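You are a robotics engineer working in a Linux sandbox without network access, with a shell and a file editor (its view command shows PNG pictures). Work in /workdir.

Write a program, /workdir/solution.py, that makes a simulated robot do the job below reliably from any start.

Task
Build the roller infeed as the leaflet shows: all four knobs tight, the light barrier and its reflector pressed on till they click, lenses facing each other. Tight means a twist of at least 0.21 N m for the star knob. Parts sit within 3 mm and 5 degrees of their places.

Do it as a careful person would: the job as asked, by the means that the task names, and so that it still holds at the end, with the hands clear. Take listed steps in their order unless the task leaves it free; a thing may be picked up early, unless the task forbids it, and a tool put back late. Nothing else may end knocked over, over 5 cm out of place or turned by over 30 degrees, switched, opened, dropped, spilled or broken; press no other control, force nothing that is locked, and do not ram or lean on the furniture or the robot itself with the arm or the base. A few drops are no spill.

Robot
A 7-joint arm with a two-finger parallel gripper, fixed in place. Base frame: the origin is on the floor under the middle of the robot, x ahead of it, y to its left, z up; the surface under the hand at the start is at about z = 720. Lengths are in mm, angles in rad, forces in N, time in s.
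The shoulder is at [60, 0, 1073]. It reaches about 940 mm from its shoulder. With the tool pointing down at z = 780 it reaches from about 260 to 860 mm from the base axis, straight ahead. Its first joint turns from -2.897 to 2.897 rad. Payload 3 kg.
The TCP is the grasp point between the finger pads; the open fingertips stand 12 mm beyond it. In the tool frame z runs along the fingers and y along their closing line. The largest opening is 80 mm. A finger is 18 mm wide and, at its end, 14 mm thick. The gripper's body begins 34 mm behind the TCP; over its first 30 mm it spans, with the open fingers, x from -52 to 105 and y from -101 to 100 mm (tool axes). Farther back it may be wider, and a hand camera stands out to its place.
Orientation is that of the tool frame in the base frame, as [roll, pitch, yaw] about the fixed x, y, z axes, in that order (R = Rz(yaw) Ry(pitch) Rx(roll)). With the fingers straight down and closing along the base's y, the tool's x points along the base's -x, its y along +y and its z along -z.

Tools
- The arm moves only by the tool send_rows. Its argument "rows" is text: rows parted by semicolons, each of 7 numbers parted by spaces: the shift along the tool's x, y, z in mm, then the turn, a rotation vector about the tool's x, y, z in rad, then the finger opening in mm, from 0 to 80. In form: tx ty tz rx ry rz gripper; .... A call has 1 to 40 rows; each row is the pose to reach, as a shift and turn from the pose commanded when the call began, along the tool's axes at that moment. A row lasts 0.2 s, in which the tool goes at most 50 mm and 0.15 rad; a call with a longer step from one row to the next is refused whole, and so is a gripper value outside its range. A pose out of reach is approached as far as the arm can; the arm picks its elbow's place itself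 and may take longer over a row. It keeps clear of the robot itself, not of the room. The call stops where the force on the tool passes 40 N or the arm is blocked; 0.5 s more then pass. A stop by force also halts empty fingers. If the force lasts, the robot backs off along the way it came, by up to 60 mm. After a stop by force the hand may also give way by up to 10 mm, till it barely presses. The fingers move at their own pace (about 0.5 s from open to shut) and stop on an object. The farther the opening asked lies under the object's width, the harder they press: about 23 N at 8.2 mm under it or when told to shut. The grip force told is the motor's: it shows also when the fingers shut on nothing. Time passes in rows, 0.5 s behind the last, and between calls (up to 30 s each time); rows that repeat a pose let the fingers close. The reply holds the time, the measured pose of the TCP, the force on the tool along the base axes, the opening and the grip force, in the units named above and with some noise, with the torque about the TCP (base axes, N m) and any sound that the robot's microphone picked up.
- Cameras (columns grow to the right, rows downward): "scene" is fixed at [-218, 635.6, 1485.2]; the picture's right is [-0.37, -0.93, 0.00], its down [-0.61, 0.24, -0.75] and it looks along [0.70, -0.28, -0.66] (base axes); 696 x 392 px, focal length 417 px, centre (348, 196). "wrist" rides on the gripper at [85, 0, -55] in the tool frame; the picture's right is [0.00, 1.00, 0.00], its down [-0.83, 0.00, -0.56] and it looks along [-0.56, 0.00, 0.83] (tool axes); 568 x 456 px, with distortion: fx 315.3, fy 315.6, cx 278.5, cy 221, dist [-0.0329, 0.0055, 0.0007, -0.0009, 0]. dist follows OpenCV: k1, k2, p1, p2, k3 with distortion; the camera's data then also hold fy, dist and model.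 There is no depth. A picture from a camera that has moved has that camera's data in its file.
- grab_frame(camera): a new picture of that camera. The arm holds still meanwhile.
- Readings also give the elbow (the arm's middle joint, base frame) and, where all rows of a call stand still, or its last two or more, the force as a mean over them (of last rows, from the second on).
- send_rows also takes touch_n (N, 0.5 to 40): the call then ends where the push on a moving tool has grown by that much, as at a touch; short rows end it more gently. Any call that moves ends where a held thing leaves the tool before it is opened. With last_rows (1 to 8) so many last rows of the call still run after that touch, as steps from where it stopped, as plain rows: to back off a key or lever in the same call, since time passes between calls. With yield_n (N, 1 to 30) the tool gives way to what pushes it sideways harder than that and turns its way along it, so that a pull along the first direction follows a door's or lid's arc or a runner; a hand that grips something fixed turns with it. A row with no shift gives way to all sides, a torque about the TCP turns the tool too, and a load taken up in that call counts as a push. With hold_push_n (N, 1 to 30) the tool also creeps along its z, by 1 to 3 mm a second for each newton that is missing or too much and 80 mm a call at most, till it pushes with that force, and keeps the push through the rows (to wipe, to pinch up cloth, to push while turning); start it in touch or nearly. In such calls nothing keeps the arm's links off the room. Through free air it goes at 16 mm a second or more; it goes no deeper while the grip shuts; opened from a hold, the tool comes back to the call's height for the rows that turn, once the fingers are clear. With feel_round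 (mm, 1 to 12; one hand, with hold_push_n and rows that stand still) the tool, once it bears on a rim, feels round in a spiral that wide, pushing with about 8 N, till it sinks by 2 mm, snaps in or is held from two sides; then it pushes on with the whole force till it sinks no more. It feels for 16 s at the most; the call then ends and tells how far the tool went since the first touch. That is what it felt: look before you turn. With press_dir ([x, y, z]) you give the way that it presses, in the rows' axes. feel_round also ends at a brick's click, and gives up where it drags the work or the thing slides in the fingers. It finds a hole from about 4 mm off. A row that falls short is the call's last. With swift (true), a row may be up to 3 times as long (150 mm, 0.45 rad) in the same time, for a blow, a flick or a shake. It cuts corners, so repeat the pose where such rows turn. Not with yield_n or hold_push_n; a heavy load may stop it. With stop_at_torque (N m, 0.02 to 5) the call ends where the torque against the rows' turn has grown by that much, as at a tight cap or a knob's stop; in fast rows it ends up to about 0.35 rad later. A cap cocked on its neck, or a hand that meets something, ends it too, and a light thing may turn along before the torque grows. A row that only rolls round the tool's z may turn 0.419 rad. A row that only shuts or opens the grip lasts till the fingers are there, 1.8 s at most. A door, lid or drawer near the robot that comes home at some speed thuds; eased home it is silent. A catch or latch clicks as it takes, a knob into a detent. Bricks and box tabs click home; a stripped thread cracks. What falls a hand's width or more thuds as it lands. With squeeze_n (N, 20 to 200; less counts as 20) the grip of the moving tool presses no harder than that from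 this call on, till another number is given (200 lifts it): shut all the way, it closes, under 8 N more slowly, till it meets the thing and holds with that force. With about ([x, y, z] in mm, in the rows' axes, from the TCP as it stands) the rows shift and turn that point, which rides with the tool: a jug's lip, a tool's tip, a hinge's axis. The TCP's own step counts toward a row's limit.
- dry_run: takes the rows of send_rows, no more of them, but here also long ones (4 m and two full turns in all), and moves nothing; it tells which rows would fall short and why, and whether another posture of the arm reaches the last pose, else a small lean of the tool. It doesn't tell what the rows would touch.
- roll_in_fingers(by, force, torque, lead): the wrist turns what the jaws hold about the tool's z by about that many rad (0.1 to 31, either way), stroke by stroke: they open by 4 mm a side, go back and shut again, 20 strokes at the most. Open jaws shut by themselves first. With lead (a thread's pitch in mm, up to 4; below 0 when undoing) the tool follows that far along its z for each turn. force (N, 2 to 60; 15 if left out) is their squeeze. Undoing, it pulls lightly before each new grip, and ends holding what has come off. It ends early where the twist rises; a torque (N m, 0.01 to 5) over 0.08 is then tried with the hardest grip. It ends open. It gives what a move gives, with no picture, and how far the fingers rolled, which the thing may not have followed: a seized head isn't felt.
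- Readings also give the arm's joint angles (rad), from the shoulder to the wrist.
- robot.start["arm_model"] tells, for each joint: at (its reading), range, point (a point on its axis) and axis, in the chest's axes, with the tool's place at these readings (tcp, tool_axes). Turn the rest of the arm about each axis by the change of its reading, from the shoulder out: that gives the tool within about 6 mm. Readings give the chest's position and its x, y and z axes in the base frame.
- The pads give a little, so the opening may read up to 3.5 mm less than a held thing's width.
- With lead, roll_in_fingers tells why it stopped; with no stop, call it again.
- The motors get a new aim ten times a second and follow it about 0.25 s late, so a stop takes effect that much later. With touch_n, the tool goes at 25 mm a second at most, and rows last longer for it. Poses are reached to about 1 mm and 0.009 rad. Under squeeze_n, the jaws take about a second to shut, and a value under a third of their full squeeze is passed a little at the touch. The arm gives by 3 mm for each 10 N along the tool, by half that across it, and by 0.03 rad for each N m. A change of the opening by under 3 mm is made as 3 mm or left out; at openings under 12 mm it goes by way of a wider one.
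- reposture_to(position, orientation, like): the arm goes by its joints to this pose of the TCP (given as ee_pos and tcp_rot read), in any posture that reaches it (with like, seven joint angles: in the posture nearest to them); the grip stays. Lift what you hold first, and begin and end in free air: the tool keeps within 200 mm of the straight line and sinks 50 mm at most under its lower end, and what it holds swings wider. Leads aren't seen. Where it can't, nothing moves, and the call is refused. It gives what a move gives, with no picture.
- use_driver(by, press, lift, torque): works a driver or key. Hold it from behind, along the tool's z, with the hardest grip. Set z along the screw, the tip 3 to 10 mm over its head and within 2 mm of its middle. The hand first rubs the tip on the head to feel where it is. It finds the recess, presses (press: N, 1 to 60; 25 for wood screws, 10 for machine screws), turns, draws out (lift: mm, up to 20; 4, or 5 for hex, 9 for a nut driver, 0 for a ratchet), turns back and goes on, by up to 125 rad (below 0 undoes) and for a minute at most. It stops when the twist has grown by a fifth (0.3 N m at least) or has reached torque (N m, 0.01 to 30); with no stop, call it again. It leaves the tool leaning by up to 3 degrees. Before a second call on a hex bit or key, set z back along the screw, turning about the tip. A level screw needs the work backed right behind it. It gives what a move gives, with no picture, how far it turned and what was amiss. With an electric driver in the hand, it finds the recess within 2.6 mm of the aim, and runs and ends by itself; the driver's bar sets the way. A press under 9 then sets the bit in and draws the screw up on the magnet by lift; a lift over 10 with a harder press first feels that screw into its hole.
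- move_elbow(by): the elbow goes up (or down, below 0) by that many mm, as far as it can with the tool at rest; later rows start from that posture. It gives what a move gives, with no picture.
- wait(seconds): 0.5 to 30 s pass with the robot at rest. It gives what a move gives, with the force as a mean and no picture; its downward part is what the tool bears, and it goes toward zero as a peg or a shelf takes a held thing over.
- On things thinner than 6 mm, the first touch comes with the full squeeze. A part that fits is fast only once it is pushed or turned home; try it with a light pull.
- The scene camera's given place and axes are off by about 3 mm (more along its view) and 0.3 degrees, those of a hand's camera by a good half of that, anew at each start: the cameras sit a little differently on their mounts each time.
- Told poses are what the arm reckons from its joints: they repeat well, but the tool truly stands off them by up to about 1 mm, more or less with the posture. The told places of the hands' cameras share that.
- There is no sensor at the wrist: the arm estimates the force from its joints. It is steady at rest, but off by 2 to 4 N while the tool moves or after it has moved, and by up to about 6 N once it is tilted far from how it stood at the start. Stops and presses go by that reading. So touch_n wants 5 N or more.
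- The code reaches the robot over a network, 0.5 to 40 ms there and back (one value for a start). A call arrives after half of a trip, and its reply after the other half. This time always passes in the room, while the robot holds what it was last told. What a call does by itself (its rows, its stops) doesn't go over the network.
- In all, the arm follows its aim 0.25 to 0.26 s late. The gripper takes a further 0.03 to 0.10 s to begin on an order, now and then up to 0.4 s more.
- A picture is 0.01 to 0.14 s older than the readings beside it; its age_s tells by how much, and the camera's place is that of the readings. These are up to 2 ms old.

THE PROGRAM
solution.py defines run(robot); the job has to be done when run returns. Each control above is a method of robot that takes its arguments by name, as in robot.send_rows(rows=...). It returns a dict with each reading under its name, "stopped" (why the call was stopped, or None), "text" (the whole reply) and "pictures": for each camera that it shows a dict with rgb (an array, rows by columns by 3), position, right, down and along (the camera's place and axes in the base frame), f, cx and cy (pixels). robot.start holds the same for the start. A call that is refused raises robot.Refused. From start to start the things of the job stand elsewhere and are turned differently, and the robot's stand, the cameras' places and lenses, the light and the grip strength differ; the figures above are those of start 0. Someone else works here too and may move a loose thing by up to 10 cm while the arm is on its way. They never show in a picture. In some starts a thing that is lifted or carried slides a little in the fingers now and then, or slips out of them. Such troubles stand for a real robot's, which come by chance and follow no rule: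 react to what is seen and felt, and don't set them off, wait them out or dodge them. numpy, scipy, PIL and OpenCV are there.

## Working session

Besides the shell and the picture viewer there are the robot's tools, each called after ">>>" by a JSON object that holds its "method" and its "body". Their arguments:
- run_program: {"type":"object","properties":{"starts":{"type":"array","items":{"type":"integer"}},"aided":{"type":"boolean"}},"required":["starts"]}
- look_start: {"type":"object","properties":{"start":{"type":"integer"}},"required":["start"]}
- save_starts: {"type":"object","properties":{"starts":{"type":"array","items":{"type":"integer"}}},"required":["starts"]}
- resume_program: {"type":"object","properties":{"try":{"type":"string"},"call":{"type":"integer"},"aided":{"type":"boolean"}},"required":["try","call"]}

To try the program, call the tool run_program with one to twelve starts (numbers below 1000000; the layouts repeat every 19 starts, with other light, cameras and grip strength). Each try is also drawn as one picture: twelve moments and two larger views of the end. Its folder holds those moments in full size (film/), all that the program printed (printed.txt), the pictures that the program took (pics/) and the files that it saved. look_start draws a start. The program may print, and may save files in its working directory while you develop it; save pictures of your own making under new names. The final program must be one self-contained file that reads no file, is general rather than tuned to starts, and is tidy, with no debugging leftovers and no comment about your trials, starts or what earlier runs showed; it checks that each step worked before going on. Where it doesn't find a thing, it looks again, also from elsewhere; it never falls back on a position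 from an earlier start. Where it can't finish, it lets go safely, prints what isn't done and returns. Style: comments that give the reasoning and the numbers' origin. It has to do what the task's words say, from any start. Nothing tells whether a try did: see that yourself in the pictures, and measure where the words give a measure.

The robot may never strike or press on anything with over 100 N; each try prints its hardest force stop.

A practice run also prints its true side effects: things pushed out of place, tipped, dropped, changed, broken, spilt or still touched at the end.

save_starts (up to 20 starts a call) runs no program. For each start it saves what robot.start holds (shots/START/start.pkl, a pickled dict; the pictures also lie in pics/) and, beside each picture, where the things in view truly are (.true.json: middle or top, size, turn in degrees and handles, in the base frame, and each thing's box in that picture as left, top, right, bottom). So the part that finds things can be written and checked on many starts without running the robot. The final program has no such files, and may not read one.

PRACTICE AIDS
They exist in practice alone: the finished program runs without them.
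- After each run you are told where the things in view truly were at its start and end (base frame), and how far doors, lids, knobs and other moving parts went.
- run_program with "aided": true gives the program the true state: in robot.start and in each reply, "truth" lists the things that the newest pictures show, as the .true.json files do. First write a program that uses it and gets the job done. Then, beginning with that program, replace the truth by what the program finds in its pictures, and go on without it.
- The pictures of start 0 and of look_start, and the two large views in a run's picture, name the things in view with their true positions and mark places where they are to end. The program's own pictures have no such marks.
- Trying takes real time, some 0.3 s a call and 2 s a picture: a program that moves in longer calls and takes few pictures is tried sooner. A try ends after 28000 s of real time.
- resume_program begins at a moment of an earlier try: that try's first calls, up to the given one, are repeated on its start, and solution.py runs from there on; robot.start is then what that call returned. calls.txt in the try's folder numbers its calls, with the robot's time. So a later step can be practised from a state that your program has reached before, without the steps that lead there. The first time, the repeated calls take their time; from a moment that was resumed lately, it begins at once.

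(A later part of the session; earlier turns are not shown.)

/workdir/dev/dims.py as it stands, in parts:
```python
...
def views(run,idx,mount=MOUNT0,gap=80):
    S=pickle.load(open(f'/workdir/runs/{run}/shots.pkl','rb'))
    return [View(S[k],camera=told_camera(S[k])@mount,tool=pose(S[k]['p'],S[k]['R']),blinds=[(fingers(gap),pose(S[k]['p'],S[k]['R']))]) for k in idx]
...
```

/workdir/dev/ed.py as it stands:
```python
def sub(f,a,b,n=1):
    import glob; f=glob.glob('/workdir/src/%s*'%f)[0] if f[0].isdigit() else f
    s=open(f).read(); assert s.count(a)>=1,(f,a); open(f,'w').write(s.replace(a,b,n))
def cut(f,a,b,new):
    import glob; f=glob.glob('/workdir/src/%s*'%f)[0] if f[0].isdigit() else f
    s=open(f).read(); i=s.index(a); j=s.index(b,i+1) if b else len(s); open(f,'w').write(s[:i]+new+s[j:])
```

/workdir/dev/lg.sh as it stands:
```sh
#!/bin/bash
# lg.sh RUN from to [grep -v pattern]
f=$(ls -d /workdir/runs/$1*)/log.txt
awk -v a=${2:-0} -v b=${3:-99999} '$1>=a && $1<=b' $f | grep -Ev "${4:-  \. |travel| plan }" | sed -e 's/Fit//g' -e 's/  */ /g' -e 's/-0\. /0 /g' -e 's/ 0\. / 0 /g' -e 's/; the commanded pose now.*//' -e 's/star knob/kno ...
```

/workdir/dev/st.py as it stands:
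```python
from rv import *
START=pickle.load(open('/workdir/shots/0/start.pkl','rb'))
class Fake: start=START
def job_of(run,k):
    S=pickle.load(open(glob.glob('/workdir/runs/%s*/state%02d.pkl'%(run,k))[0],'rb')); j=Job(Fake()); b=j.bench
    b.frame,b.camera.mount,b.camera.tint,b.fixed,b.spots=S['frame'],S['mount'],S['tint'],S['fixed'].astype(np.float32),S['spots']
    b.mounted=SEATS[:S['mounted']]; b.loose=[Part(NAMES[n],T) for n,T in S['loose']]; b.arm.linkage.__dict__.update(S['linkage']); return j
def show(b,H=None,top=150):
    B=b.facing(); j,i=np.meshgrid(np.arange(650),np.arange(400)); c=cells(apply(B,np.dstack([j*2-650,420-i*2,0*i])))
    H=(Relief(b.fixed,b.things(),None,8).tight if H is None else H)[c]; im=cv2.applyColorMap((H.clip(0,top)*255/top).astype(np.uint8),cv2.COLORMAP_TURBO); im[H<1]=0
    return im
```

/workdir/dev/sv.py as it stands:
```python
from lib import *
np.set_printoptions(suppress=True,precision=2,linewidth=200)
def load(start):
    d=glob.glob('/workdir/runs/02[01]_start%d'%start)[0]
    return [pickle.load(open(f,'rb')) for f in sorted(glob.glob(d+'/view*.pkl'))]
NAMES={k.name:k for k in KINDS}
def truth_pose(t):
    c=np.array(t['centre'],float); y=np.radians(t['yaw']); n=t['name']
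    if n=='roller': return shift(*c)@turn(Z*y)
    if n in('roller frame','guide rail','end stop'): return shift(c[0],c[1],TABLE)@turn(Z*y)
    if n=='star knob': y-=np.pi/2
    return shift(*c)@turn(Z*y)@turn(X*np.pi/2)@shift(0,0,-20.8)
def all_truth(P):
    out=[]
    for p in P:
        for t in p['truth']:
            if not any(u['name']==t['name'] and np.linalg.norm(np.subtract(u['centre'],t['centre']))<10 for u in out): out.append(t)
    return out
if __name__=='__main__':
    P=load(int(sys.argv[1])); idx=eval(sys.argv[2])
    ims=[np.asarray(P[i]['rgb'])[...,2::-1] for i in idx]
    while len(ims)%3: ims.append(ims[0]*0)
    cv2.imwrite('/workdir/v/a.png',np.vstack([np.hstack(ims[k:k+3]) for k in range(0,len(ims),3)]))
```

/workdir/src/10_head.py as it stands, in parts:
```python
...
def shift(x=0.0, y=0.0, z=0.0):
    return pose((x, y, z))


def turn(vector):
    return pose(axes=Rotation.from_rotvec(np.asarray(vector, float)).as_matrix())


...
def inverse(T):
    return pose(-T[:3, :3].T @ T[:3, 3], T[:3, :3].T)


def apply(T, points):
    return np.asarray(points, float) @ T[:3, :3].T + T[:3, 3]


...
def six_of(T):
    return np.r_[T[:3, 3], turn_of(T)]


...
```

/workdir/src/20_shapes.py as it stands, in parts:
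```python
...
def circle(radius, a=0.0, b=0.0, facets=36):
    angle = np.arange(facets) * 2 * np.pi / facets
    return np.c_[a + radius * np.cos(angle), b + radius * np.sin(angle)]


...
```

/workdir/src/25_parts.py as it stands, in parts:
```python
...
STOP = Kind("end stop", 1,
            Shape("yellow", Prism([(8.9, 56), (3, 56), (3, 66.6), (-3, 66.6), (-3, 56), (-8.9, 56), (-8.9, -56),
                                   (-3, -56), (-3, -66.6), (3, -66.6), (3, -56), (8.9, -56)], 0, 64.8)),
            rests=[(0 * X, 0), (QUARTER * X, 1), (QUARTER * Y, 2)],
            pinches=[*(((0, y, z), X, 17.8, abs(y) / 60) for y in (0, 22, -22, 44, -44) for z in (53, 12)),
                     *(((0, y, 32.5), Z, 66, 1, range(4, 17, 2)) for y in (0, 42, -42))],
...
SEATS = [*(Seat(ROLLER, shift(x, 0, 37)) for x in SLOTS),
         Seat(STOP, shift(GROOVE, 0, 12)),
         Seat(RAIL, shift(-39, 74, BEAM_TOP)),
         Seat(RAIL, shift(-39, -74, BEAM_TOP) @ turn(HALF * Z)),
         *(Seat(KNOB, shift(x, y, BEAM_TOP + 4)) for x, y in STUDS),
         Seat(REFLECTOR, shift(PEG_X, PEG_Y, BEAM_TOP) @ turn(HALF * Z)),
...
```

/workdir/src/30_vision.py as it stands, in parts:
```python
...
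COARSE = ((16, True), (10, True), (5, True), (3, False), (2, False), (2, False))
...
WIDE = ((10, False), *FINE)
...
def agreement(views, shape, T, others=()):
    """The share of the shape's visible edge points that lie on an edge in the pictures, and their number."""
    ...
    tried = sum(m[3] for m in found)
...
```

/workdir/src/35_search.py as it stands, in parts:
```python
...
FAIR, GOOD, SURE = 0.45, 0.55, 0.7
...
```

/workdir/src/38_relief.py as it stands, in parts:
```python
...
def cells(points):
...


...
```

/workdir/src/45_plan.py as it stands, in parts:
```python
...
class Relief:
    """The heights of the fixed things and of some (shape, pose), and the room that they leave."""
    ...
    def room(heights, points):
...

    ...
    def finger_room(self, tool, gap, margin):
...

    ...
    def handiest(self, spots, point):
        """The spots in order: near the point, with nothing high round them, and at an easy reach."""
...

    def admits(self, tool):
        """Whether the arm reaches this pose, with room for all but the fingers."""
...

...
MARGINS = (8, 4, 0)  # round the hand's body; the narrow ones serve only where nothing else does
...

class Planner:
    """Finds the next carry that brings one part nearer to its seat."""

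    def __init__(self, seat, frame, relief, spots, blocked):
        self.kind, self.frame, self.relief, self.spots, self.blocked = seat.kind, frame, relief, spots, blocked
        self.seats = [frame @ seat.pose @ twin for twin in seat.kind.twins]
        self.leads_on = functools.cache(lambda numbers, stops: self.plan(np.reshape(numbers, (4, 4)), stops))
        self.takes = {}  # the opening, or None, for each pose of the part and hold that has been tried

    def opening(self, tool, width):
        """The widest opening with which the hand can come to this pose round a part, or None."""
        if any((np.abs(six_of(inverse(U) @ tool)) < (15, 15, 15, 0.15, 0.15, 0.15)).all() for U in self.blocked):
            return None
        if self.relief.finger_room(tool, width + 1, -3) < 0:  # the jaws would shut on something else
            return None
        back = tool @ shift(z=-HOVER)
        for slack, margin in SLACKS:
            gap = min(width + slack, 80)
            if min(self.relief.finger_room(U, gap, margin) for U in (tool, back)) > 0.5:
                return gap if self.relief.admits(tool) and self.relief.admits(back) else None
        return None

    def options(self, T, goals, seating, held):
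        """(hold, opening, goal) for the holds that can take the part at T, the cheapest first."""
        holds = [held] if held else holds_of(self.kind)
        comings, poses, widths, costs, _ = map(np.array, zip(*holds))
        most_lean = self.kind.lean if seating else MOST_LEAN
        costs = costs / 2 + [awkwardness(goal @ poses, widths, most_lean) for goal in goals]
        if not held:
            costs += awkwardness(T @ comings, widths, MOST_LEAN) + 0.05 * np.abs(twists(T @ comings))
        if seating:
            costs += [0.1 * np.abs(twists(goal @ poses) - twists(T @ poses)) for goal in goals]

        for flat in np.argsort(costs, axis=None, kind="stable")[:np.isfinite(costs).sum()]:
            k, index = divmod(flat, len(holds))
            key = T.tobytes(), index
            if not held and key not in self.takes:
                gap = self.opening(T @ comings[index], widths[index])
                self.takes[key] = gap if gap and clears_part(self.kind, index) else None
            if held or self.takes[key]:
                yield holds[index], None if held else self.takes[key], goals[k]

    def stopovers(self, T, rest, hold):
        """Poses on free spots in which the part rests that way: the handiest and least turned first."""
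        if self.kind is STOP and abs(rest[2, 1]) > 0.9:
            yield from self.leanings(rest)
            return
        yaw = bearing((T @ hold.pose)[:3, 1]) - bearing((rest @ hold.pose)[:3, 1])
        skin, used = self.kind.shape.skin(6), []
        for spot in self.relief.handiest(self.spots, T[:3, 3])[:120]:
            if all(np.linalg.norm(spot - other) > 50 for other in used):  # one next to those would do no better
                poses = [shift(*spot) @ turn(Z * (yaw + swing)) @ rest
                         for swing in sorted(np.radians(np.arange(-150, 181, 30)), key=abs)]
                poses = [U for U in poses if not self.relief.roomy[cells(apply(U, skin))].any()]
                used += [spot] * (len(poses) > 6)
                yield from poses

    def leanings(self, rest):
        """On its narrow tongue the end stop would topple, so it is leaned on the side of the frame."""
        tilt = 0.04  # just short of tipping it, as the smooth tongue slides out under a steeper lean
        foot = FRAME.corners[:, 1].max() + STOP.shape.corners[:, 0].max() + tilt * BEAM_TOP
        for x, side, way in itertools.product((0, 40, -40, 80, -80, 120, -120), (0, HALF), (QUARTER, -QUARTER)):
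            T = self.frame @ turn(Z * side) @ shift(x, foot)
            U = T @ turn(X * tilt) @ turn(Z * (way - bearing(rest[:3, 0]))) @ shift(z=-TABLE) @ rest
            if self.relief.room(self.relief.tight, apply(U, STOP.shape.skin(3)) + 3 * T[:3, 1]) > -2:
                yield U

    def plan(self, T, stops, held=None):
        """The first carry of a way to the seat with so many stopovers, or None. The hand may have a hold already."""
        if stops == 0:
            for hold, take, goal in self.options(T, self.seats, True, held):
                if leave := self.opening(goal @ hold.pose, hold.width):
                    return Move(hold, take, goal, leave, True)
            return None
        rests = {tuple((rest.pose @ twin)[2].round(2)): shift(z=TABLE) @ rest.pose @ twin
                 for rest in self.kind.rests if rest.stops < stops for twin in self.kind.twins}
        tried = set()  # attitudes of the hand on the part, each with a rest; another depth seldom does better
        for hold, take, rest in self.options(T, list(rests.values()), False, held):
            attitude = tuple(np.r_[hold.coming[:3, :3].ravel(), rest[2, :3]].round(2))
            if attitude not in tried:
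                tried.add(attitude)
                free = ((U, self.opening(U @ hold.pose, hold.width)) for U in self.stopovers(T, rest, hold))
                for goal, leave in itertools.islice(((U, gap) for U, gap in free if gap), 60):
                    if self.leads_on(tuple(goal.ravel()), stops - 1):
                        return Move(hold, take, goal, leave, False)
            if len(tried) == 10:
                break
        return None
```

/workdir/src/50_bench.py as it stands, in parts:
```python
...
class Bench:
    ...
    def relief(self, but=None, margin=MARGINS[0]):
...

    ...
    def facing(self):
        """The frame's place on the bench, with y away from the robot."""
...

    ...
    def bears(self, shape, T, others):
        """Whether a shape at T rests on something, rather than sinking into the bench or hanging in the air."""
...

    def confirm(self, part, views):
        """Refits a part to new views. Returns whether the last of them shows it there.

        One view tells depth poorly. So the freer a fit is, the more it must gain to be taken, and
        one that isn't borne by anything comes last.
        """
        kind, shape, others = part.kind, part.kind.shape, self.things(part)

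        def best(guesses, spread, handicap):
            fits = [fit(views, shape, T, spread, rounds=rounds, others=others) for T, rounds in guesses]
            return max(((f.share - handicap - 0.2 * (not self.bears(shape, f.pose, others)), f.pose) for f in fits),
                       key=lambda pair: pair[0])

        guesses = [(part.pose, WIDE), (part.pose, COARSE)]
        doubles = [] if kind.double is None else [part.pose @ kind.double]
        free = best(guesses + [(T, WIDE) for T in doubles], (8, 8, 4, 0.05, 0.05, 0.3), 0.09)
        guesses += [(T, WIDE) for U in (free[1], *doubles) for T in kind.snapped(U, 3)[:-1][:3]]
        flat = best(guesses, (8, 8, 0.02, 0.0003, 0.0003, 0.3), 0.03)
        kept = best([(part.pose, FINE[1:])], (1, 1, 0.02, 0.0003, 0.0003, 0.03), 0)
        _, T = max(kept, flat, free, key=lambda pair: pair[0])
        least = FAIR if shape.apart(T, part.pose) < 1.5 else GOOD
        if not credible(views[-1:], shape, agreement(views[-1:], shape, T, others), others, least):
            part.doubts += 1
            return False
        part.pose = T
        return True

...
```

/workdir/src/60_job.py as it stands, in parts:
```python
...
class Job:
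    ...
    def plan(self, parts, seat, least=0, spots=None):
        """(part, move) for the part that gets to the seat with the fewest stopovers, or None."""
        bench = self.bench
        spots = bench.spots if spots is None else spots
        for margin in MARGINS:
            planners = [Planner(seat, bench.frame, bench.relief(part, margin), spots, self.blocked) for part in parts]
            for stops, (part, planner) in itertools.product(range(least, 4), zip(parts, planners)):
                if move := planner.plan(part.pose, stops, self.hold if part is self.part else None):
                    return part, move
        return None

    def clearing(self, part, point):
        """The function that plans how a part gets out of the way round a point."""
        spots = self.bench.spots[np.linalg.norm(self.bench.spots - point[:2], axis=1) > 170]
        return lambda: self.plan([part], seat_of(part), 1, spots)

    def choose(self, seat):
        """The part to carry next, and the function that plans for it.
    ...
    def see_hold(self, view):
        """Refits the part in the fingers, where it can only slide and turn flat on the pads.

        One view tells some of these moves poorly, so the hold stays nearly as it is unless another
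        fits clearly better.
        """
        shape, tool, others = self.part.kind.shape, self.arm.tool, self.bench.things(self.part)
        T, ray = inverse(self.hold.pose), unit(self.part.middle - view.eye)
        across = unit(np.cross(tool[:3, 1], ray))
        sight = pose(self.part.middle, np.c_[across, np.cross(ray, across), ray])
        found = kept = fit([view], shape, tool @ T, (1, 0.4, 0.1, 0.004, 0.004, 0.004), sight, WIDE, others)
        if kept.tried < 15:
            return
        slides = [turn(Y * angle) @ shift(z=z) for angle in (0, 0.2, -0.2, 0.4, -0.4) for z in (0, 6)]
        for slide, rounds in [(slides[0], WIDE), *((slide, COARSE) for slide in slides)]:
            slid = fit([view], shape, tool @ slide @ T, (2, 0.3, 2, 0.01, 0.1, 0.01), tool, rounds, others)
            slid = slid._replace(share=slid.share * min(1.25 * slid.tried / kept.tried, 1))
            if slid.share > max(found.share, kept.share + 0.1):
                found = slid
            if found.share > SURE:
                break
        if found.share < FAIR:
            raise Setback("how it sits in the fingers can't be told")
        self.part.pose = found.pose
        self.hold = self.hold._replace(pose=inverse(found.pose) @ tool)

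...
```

View /workdir/v/a.png

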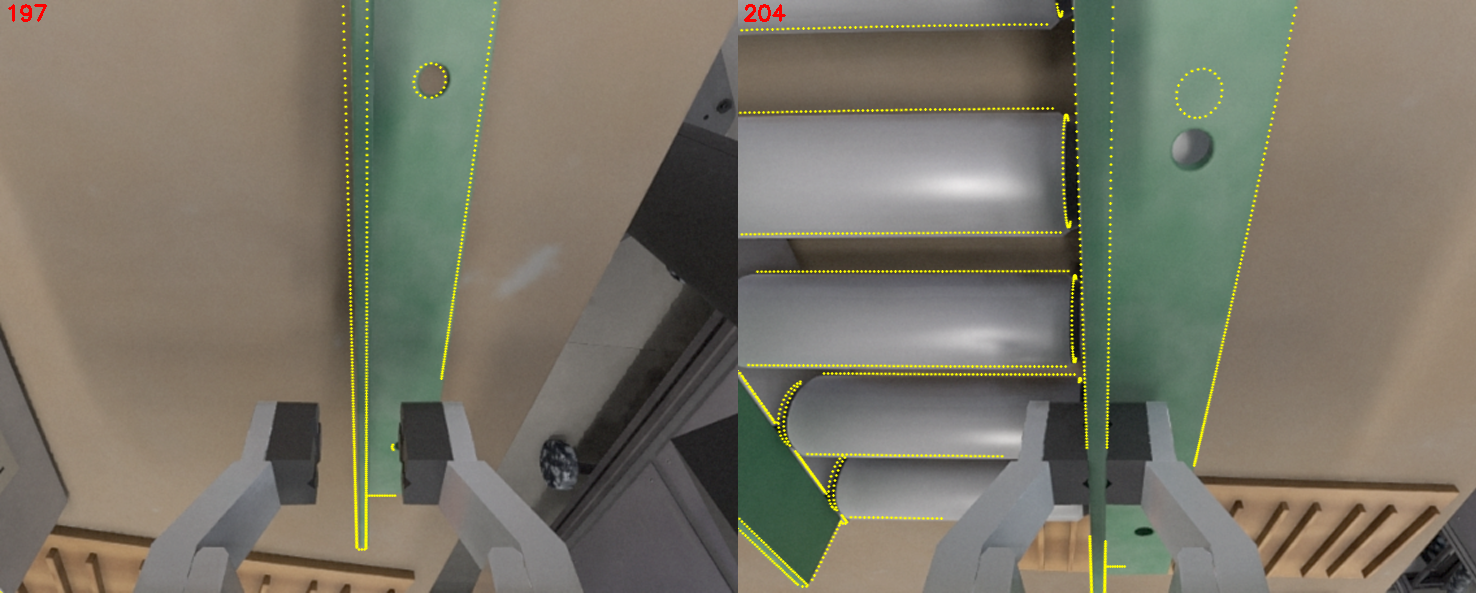

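```bash
cd /workdir/dev; cat > /tmp/e.py <<'EOF'
from ed import *
sub('50', '''        One view tells depth poorly. So the freer a fit is, the more it must gain to be taken, and
        one that isn't borne by anything comes last.
''', '''        One view tells depth poorly, and two may disagree by the arm's own error. So the freer a fit is,
        the more it must gain to be taken, in the last view too, and one that isn't borne comes last.
''')
sub('50', '''            return max(((f.share - handicap - 0.2 * (not self.bears(shape, f.pose, others)), f.pose) for f in fits),
                       key=lambda pair: pair[0])
''', '''            return max((((f.share + agreement(views[-1:], shape, f.pose, others).share) / 2 - handicap
                         - 0.2 * (not self.bears(shape, f.pose, others)), f.pose) for f in fits),
                       key=lambda pair: pair[0])
''')
sub('60', '''        slides = [turn(Y * angle) @ shift(z=z) for angle in (0, 0.2, -0.2, 0.4, -0.4) for z in (0, 6)]
        for slide, rounds in [(slides[0], WIDE), *((slide, COARSE) for slide in slides)]:
''', '''        slides = [(shift(x), WIDE) for x in (0, 5, -5, 10, -10)]
        slides += [(turn(Y * angle) @ shift(z=z), COARSE) for angle in (0, 0.2, -0.2, 0.4, -0.4) for z in (0, 6)]
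        for slide, rounds in slides:
''')
sub('60', '''            if found.share > SURE:
                break
        if found.share < FAIR:''', '''            if found.share > 0.9:  # no other can be clearly better
                break
        if found.share < FAIR:''')
EOF
PYTHONPATH=. python /tmp/e.py; cd ..; W=190 dev/lg.sh 046_start127 138 205 "travel|review|  \. send [0-9]* \[|repo|find_missing|guide rail|knob" | sed 's/goal.*//' | head -24; cd dev; python rv.py 046_start127 "[141,154,190]" 1.1
```

```text
138 confirm [roller@[537.8 263.1 757.5] [v138]] -> True [(0.89/240) (0.81/240)]x7 moved [ 0.23 0.23 0 0. 0 -0.01] truth off [1.8 1.1 0.5] yaw -45.0 tilt 0
138 === FILL seat5 roller
138 plan [[reflector@[698.6 189. 727.8]] seat13] -> [reflector@[698.6 189. 727.8] Move(hold [ 0 8. 8. 1.21 1.21 -1.21] w26 take 41.7 leave 41.7 
138 plan [[] seat5]  
138 plan [[roller@[432.2 601.2 735. ]] seat5] -> [roller@[432.2 601.2 735. ] Move(hold [ 0 -65. 4. 2.22 -2.22 0 ] w8 take 13.8 leave 17.8 
138 plan [[roller@[432.2 601.2 735. ]] seat5] -> [roller@[432.2 601.2 735. ] Move(hold [ 0 -65. 4. 2.22 -2.22 0 ] w8 take 13.8 leave 17.8 
139 . send 12 [445.4, 566.5, 832.9] F [-0.6, 0.3, 2.7] Tz -0.1 gap 36.4 q3 0.17 
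140 . send 3 [445.6, 566.3, 833.0] F [-0.7, 0.3, 2.7] Tz -0.09 gap 79.9 q3 0.17 
141 confirm [roller@[431. 601.9 735. ] [v141]] -> True [(0.93/160) (0.91/159)]x8 moved [-0.88 1.12 0 0 0 0.01] truth off [0. 1.9 0 ] yaw -159.0 tilt 72
141 plan [[roller@[431. 601.9 735. ]] seat5] -> [roller@[431. 601.9 735. ] Move(hold [ 0 -65. 8. 2.22 -2.22 0 ] w8 take 23.8 leave 17.8 
142 . send 5 [440.8, 536.0, 775.2] F [-1.3, 2.2, 0.3] Tz 0.03 gap 23.8 q3 -0.22 
143 confirm [roller@[430.8 602.1 735. ] [v141 v143]] -> True [(0.93/306) (0.90/144)]x8 moved [-0.15 0.24 0 0 0 0 ] truth off [-0.2 2.1 0 ] yaw -159.0 tilt 72
144 . send 8 {'touch_n': 8} [451.8, 540.5, 742.7] F [-0.5, 1.7, 0.6] Tz 0.04 gap 23.8 q3 -0.20 
145 . send 3 {'squeeze_n': 200} [451.7, 540.4, 742.6] F [-0.7, 1.3, 1.1] Tz 0.05 gap 7.4 q3 -0.20 
146 . send 4 {'touch_n': 12} [451.6, 540.4, 756.2] F [-1.3, 1.2, -2.2] Tz -0.08 gap 7.4 q3 -0.20 
146 lift [14 Move(hold [ 0 -65. 8. 2.22 -2.22 0 ] w8 take 23.8 leave 17.8 
147 . send 20 [209.1, 529.5, 819.5] F [-1.7, 2.0, 0.8] Tz -0.13 gap 7.4 q3 -0.18 
148 . send 40 {'touch_n': 6} [209.3, 529.3, 744.2] F [-0.3, 0.3, 3.8] Tz 0.12 gap 7.0 q3 -0.12 stopped in row 40: touch
148 lower [[250. 580. 735. 0 0. -0.68] 1.50]  off [0.17 0.01 1.28 0 0. 0 ]
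149 . send 3 [209.3, 529.2, 744.2] F [-0.2, 0.4, 3.4] Tz 0.08 gap 18.2 q3 -0.12 
150 . send 6 [208.9, 529.2, 779.0] F [-1.8, 2.4, 1.0] Tz -0.16 gap 18.2 q3 -0.14 
151 confirm [roller@[252.8 578.7 735. ] [v151]] -> True [(0.90/101) (0.89/102)]x8 moved [ 3.05 0.75 0 0 0 0 ] truth off [-0.2 1.7 0 ] yaw 141.0 tilt 54
151 plan [[reflector@[698.6 189. 727.8]] seat13] -> [reflector@[698.6 189. 727.8] Move(hold [ 0 8. 8. 1.21 1.21 -1.21] w26 take 41.7 leave 41.7 
151 plan [[] seat5]  
```

View /workdir/v/a.png

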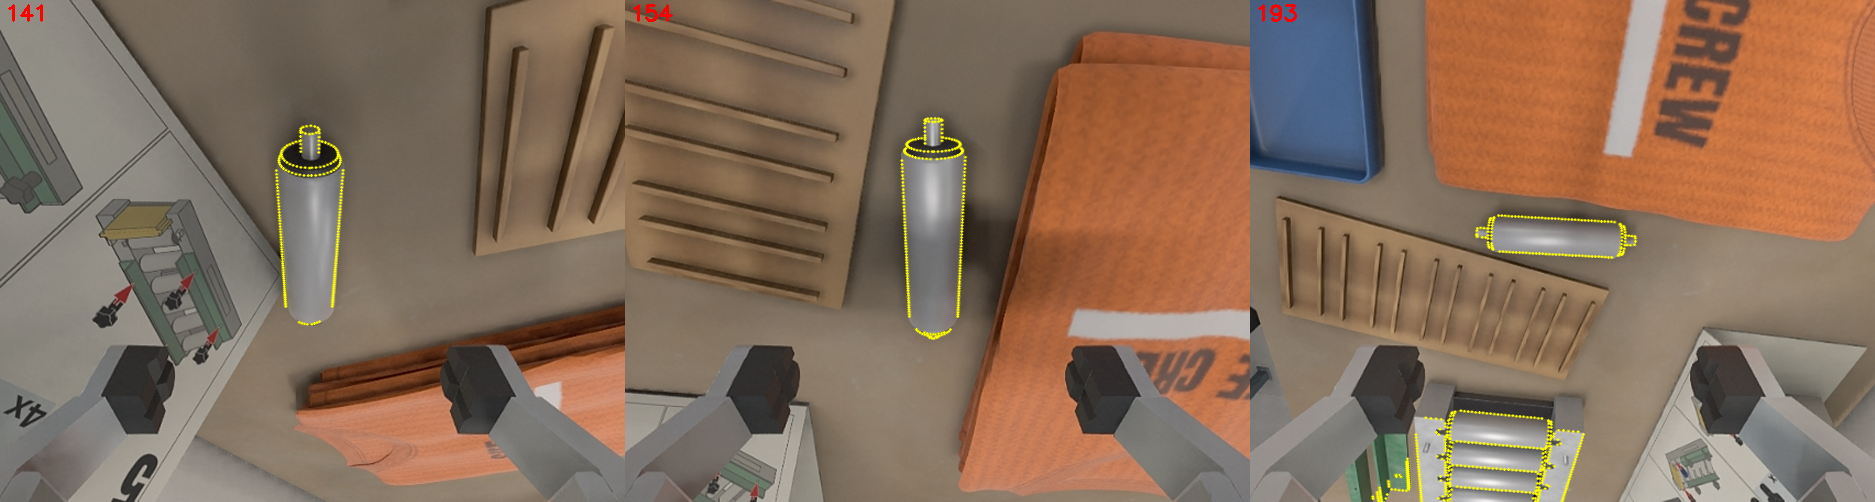

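```bash
cd /workdir; W=150 dev/lg.sh 046_start127 152 212 "travel|review|  \. send [0-9]* \[|repo|find_missing|guide rail|knob|reflector|\[\] seat|confirm" | sed 's/goal.*//' | uniq -f1| head -16; cd dev; cat > t69.py <<'EOF'
from st import *
j=job_of('046_start127',5); b=j.bench; im=show(b,top=80); B=b.facing()
for s in b.spots:
    q=apply(inverse(B),[*s,720]); cv2.circle(im,(int((q[0]+650)/2),int((420-q[1])/2)),1,(255,255,255),-1)
q=apply(inverse(B),[253,578,720]); cv2.circle(im,(int((q[0]+650)/2),int((420-q[1])/2)),5,(0,0,255),1)
cv2.imwrite('/workdir/v/a.png',cv2.resize(im,None,fx=1.6,fy=1.6))
EOF
python t69.py
```

```text
152 . send 3 [241.6, 565.5, 838.9] F [-1.7, 0.5, 0.8] Tz -0.16 gap 18.2 q3 -0.16 
153 . send 3 [241.5, 565.6, 838.9] F [-1.6, 0.5, 0.8] Tz -0.16 gap 79.9 q3 -0.16 
154 plan [[roller@[253. 578.3 735. ]] seat5] -> [roller@[253. 578.3 735. ] Move(hold [ 0 0. 4. 2.22 -2.22 0 ] w30 take 36.0 leave 36 
155 . send 3 [253.4, 578.6, 773.4] F [-2.5, 1.0, 2.7] Tz 0.01 gap 36.0 q3 -0.13 
157 . send 8 {'touch_n': 8} [253.5, 579.0, 743.5] F [0.2, -1.1, 3.6] Tz 0.05 gap 35.8 q3 -0.11 stopped in row 8: touch
158 . send 3 {'touch_n': 8} [253.6, 578.5, 742.3] F [1.8, -1.9, 7.9] Tz 0.05 gap 35.6 q3 -0.11 
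159 . send 6 {'touch_n': 15} [252.7, 578.2, 774.4] F [-1.9, 0.8, 0.3] Tz -0.21 gap 36.0 q3 -0.12 
160 . send 9 [196.7, 576.5, 932.6] F [-1.7, 1.5, 0.9] Tz -0.12 gap 36.0 q3 -0.25 
161 . send 3 [196.7, 576.5, 932.6] F [-1.7, 1.5, 1.0] Tz -0.12 gap 79.9 q3 -0.25 
163 . send 16 [261.8, 524.5, 932.8] F [0.5, 0.4, 1.9] Tz -0.05 gap 79.9 q3 -0.13 
165 . send 16 [305.6, 595.7, 933.5] F [0.8, -0.6, 2.1] Tz 0.0 gap 79.9 q3 0.05 
166 search [[252.84 578.66 735. ]]  
166 plan [[roller@[252.9 577.9 735. ]] seat5] -> [roller@[252.9 577.9 735. ] Move(hold [0. 0 4. 2.22 2.22 0 ] w30 take 36.0 leave 36 
167 . send 6 [263.5, 591.3, 837.7] F [-0.6, 3.0, 2.4] Tz 0.07 gap 79.9 q3 0.19 
168 plan [[roller@[252.3 577.6 735. ]] seat5] -> [roller@[252.3 577.6 735. ] Move(hold [0. 0 4. 2.22 2.22 0 ] w30 take 36.0 leave 36 
169 . send 3 [252.0, 577.5, 773.8] F [2.7, -1.2, 0.6] Tz 0.11 gap 36.0 q3 0.16 
```

View /workdir/v/a.png

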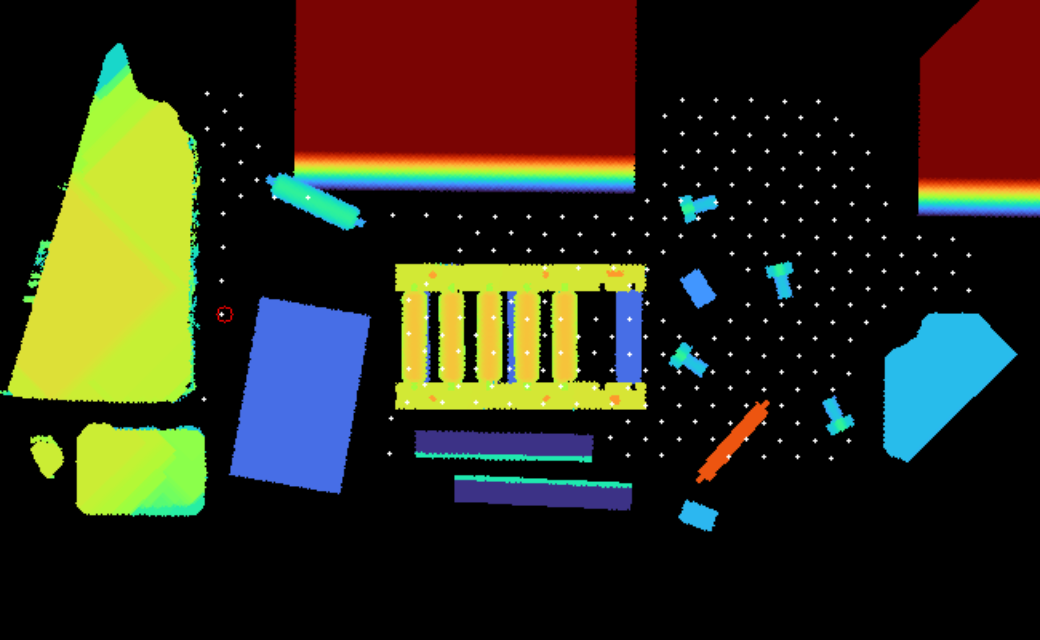

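```bash
cd /workdir/dev; cat > /tmp/e.py <<'EOF'
from ed import *
cut('45', '''class Planner:''', '''        if any((np.abs(six_of(inverse(U) @ tool))''', '''class Planner:
    """Finds the next carry that brings one part nearer to its seat.

    Where the part lies and at its seat, the hand must do with `relief`. Stopovers are a free choice,
    so they have to leave `ample` room.
    """

    def __init__(self, seat, frame, relief, ample, spots, blocked):
        self.kind, self.frame, self.spots, self.blocked = seat.kind, frame, spots, blocked
        self.relief, self.ample = relief, ample
        self.seats = [frame @ seat.pose @ twin for twin in seat.kind.twins]
        self.leads_on = functools.cache(lambda numbers, stops: self.plan(np.reshape(numbers, (4, 4)), stops, ample))
        self.takes = {}  # the opening, or None, for each pose of the part and hold that has been tried

    def opening(self, tool, width, relief):
        """The widest opening with which the hand can come to this pose round a part, or None."""
''')
sub('45', '''        if self.relief.finger_room(tool, width + 1, -3) < 0:''', '''        if relief.finger_room(tool, width + 1, -3) < 0:''')
sub('45', '''            if min(self.relief.finger_room(U, gap, margin) for U in (tool, back)) > 0.5:
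                return gap if self.relief.admits(tool) and self.relief.admits(back) else None''', '''            if min(relief.finger_room(U, gap, margin) for U in (tool, back)) > 0.5:
                return gap if relief.admits(tool) and relief.admits(back) else None''')
sub('45', "def options(self, T, goals, seating, held):", "def options(self, T, goals, seating, relief, held):")
sub('45', "gap = self.opening(T @ comings[index], widths[index])", "gap = self.opening(T @ comings[index], widths[index], relief)")
sub('45', "for spot in self.relief.handiest(self.spots, T[:3, 3])[:120]:", "for spot in self.ample.handiest(self.spots, T[:3, 3])[:120]:")
sub('45', "if not self.relief.roomy[cells(apply(U, skin))].any()]", "if not self.ample.roomy[cells(apply(U, skin))].any()]")
sub('45', "if self.relief.room(self.relief.tight, apply(U, STOP", "if Relief.room(self.ample.tight, apply(U, STOP")
sub('45', "    def plan(self, T, stops, held=None):", "    def plan(self, T, stops, relief, held=None):")
sub('45', '''self.options(T, self.seats, True, held):
                if leave := self.opening(goal @ hold.pose, hold.width):''', '''self.options(T, self.seats, True, relief, held):
                if leave := self.opening(goal @ hold.pose, hold.width, self.relief):''')
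sub('45', "self.options(T, list(rests.values()), False, held):", "self.options(T, list(rests.values()), False, relief, held):")
sub('45', "free = ((U, self.opening(U @ hold.pose, hold.width)) for U", "free = ((U, self.opening(U @ hold.pose, hold.width, self.ample)) for U")
cut('60', '''        bench = self.bench
        spots = bench.spots if spots is None else spots''', '''    def clearing(''', '''        bench, relief = self.bench, functools.cache(self.bench.relief)
        spots = bench.spots if spots is None else spots
        for margin in MARGINS:
            planners = [Planner(seat, bench.frame, relief(part, margin), relief(part, MARGINS[0]), spots, self.blocked)
                        for part in parts]
            for stops, (part, planner) in itertools.product(range(least, 4), zip(parts, planners)):
                if move := planner.plan(part.pose, stops, planner.relief, self.hold if part is self.part else None):
                    return part, move
        return None

''')
EOF
PYTHONPATH=. python /tmp/e.py; cat > t70.py <<'EOF'
from st import *
import sys,os
# every saved state: is there a plan for the seat's part, and how long does it take
k0=int(sys.argv[1]); n=0; T0=time.time()
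for d in sorted(glob.glob('/workdir/runs/04[56]_*'))[k0::2]:
    run=d.split('/')[-1]
    for k in (0,4,5,6,7,8,9,10,11,12,13,14):
        if not os.path.exists(d+'/state%02d.pkl'%k): continue
        j=job_of(run,k); t=time.time(); part,plan=j.choose(SEATS[k]); r=plan(); n+=1
        if not r or time.time()-t>8 or (k<9 and not r[1].seated): print(run,k,part.kind.name,'%.0fs'%(time.time()-t),r and (r[1].seated,r[1].hold.width,r[1].goal[:2,3].round()),flush=True)
print(n,'%.0f'%(time.time()-T0))
EOF
(timeout 570 python t70.py 0 > /tmp/o0.txt 2>&1 &) ; timeout 570 python t70.py 1 > /tmp/o1.txt 2>&1; sleep 20; cat /tmp/o0.txt /tmp/o1.txt | sed 's/np.float64//g' | cut -c1-200
```

```text
045_start116 8 guide rail 2s None
045_start122 6 end stop 9s (True, 17.8, array([ 180., -559.]))
046_start127 5 roller 1s (False, 7.8, array([250., 580.]))
046_start129 6 star knob 1s (False, 41.4, array([693., 149.]))
89 49
045_start117 6 star knob 1s (False, 41.4, array([537.,  86.]))
046_start128 6 star knob 1s (False, 41.4, array([620., 214.]))
046_start130 5 roller 1s (False, 7.8, array([640., 160.]))
84 41
```

```bash
cd /workdir; ls; wc -l src/*; cat dev/mk.sh dev/rs.sh; cat dev/x_log.py
```

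```text
__pycache__
dev
pics
runs
shots
solution.py
src
src_bak_031
src_bak_036
src_bak_045
src_old
start0
v
    96 src/10_head.py
   178 src/20_shapes.py
   150 src/25_parts.py
   248 src/30_vision.py
   258 src/35_search.py
   110 src/38_relief.py
   203 src/40_arm.py
   205 src/45_plan.py
   289 src/50_bench.py
   463 src/60_job.py
  2200 total
#!/bin/bash
cd /workdir; cat src/*.py "$@" > solution.py; python -m py_compile solution.py && wc -l solution.py
#!/bin/bash
# rs.sh [RUN STATE UNTIL] [extra files]: build for resuming; no args = whole runs
cd /workdir
if [ -z "$1" ]; then sed -i "s|^RESUME = .*|RESUME = None|; s|^UNTIL = .*|UNTIL = None|" dev/x_log.py
else sed -i "s|^RESUME = .*|RESUME = '/workdir/runs/$1/state$2.pkl'|; s|^UNTIL = .*|UNTIL = $3|" dev/x_log.py; fi
shift; shift; shift; dev/mk.sh dev/x_log.py "$@"


# ---- development wrapper ----
import pickle, time, traceback
np.set_printoptions(suppress=True, precision=2, linewidth=220)
RESUME = None
UNTIL = None
class Proxy:
    def __init__(s, robot):
        s.r, s.n, s.f, s.t0, s.start, s.Refused, s.truth, s.metas = robot, 0, open('log.txt', 'w'), time.time(), robot.start, robot.Refused, None, []
        s.clock = 0; s.spent = collections.Counter()
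    def log(s, *a):
        if time.time() - s.t0 > 2400: raise TimeoutError('watchdog')
        print('%4d %4.0f %4.0f' % (s.n, time.time() - s.t0, s.clock), *a, file=s.f, flush=True)
    def __getattr__(s, name):
        def call(**k):
            t = time.time(); o = getattr(s.r, name)(**k); s.spent[name] += time.time() - t; s.n += 1; s.last = o; s.clock = o.get('clock', s.clock)
            if o.get('truth'): s.truth = o['truth']
            if name != 'grab_frame':
                extra = o['text'].split(']]')[-1].replace('\n', ' ')[:170]
                rows = k.pop('rows', '')
                s.log('  .', name[:4], rows.count(';') + 1, {a: b for a, b in k.items() if a not in ('press_dir', 'like', 'position', 'orientation')} or '', o['ee_pos'], 'F', o['force'], 'Tz', o['ft_torque'][2], 'gap', o['finger_gap'], 'q3 %.2f' % o['joint angles'][2], extra)
            return o
        return call
def short(x):
    if isinstance(x, np.ndarray) and x.shape == (4, 4): return str(np.r_[x[:3, 3], turn_of(x)])
    if isinstance(x, Move): return 'Move(hold %s w%.0f take %s leave %s goal %s lean %.0f %s)' % (short(x.hold.pose), x.hold.width, x.take, x.leave, short(x.goal), np.degrees(angle_between((x.goal @ x.hold.pose)[:3, 2], -Z)), 'SEAT' if x.seated else 'stop')
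    if isinstance(x, Part): return '%s@%s' % (x.kind.name, x.middle.round(1))
    if isinstance(x, Seat): return 'seat%d' % [s is x for s in SEATS].index(True)
    if isinstance(x, Fit): return 'Fit(%.2f/%d)' % x[1:]
    if isinstance(x, (tuple, list)): return '[' + ' '.join(map(short, x[:4])) + ']'
    if isinstance(x, (float, np.floating)): return '%.2f' % x
    if isinstance(x, View): return 'v%d' % x.n
    return '' if callable(x) else str(x)[:60]
plain_run, plain_look = run, Bench.look
def run(robot):
    P = Proxy(robot); G = globals(); fits = []; jobs = []
    def look(self):
        v = plain_look(self); v.n = P.n; v.truth = P.last.get('truth')
        p = {k: x for k, x in P.last['pictures']['wrist'].items() if k != 'rgb'}; j = jobs[0]
        with open('views.pkl', 'ab') as f:
            pickle.dump(dict(p, n=P.n, tool=self.arm.tool, gap=self.arm.gap, truth=v.truth, mount=self.camera.mount, tint=self.camera.tint, frame=self.frame, mounted=len(self.mounted),
                loose=[(q.kind.name, q.pose) for q in self.loose], held=j.part and ([q is j.part for q in self.loose].index(True), j.hold.pose)), f)
        return v
    Bench.look = look
    def true_of(part):
        ts = [t for t in P.truth or [] if t['name'] == part.kind.name]
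        if not ts: return ''
        t = min(ts, key=lambda t: np.linalg.norm(t['centre'] - part.middle))
        return 'truth off %s yaw %s tilt %s' % ((part.middle - t['centre']).round(1), t['yaw'], t['tilt'])
    plain_agreement = agreement
    def agree(*a, **k):
        f = plain_agreement(*a, **k); fits.append(f); return f
    G['agreement'] = agree
    def spy(cls, name, after=None):
        plain = getattr(cls, name)
        def wrapped(self, *a, **k):
            n0 = len(fits); before = self.hold.pose if name == 'see_hold' else a[0].pose if name in ('confirm', 'read_marks') else None
            try: r = plain(self, *a, **k)
            except Exception as e:
                P.log(name, short(a), 'RAISED', repr(e), short(fits[n0:][-4:])); raise
            P.log(name, short(a), '->', short(r), (short(fits[n0:][:1] + fits[n0:][-1:]) + 'x%d' % (len(fits) - n0)) if len(fits) > n0 else '', after(self, a, r, before) if after else ''); del fits[:]
            return r
        setattr(cls, name, wrapped)
    spy(Bench, 'confirm', lambda s, a, r, b: 'moved %s %s' % (six_of(inverse(b) @ a[0].pose), true_of(a[0])))
    spy(Bench, 'read_marks', lambda s, a, r, b: 'turned %s' % turn_of(inverse(b) @ a[0].pose))
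    spy(Bench, 'frame_in', lambda s, a, r, b: 'd %s' % (six_of(inverse(s.frame) @ r) * [1, 1, 1, 1e3, 1e3, 1e3]))
    spy(Bench, 'find_missing', lambda s, a, r, b: 'missing %s; last %s' % ([k.name for k in KINDS if s.missing(k)], [(short(p), p.pose[2, :3].round(2), true_of(p)) for p in s.loose[-1:]]))
    spy(Bench, 'search'); spy(Bench, 'review', lambda s, a, r, b: len(s.loose)); spy(Bench, 'explore', lambda s, a, r, b: six_of(s.camera.mount))
    spy(Job, 'see_hold', lambda s, a, r, b: 'slid %s %s' % (six_of(inverse(s.hold.pose) @ b), true_of(s.part)))
    spy(Bench, 'travel', lambda s, a, r, b: 'err %s' % (six_of(inverse(s.arm.aim) @ s.arm.tool) * [1, 1, 1, 1e3, 1e3, 1e3]))
    spy(Job, 'plan'); spy(Job, 'lower', lambda s, a, r, b: 'off %s' % six_of(inverse(a[0]) @ s.arm.tool @ inverse(s.hold.pose)))
    spy(Job, 'feel_in'); spy(Job, 'lift'); spy(Job, 'start_thread'); spy(Job, 'free_turn', lambda s, a, r, b: len(r))
    spy(Job, 'see_star', lambda s, a, r, b: 'yaw %.0f %s' % (np.degrees(bearing(a[0].pose[:3, 0])) % 72, true_of(a[0])))
    plain_fill, plain_init = Job.fill, Job.__init__
    def init(self, r):
        plain_init(self, r); jobs.append(self)
    Job.__init__ = init
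    def fill(self, seat):
        b = self.bench; P.log('=== FILL', short(seat), seat.kind.name)
        pickle.dump(dict(n=P.n, frame=b.frame, mount=b.camera.mount, tint=b.camera.tint, fixed=b.fixed.astype(np.float16), spots=b.spots, mounted=len(b.mounted), loose=[(p.kind.name, p.pose) for p in b.loose], opening=b.arm.opening, aim=b.arm.aim, camera=b.arm.camera, linkage=b.arm.linkage.__dict__), open('state%02d.pkl' % len(b.mounted), 'wb'))
        plain_fill(self, seat)
    Job.fill = fill
    if RESUME:
        S = pickle.load(open(RESUME, 'rb')); P.n = S['n']
        class A(Arm):
            def __init__(a, r):
                a.robot, a.linkage = r, Linkage.__new__(Linkage); a.linkage.__dict__.update(S['linkage']); a.camera = S['camera']
                a.do(r.send_rows, rows='0 0 0 0 0 0 %s' % S['opening']); a.opening = S['opening']
        G['Arm'] = A
        def build(self):
            b = self.bench; b.frame, b.camera.mount, b.camera.tint, b.fixed, b.spots = S['frame'], S['mount'], S['tint'], S['fixed'].astype(np.float32), S['spots']
            b.mounted = SEATS[:S['mounted']]; b.loose = [Part({k.name: k for k in KINDS}[n], T) for n, T in S['loose']]
            if 'experiment' in G: return experiment(self, P)
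            for seat in SEATS[S['mounted']:UNTIL]: self.fill(seat)
        Job.build = build
    try: plain_run(P)
    except Exception: print(traceback.format_exc()[-900:])
    print('calls', P.n, 'real %.0f' % (time.time() - P.t0), 'sim %.0f' % P.clock, {k[:4]: round(v) for k, v in P.spent.items()})
```

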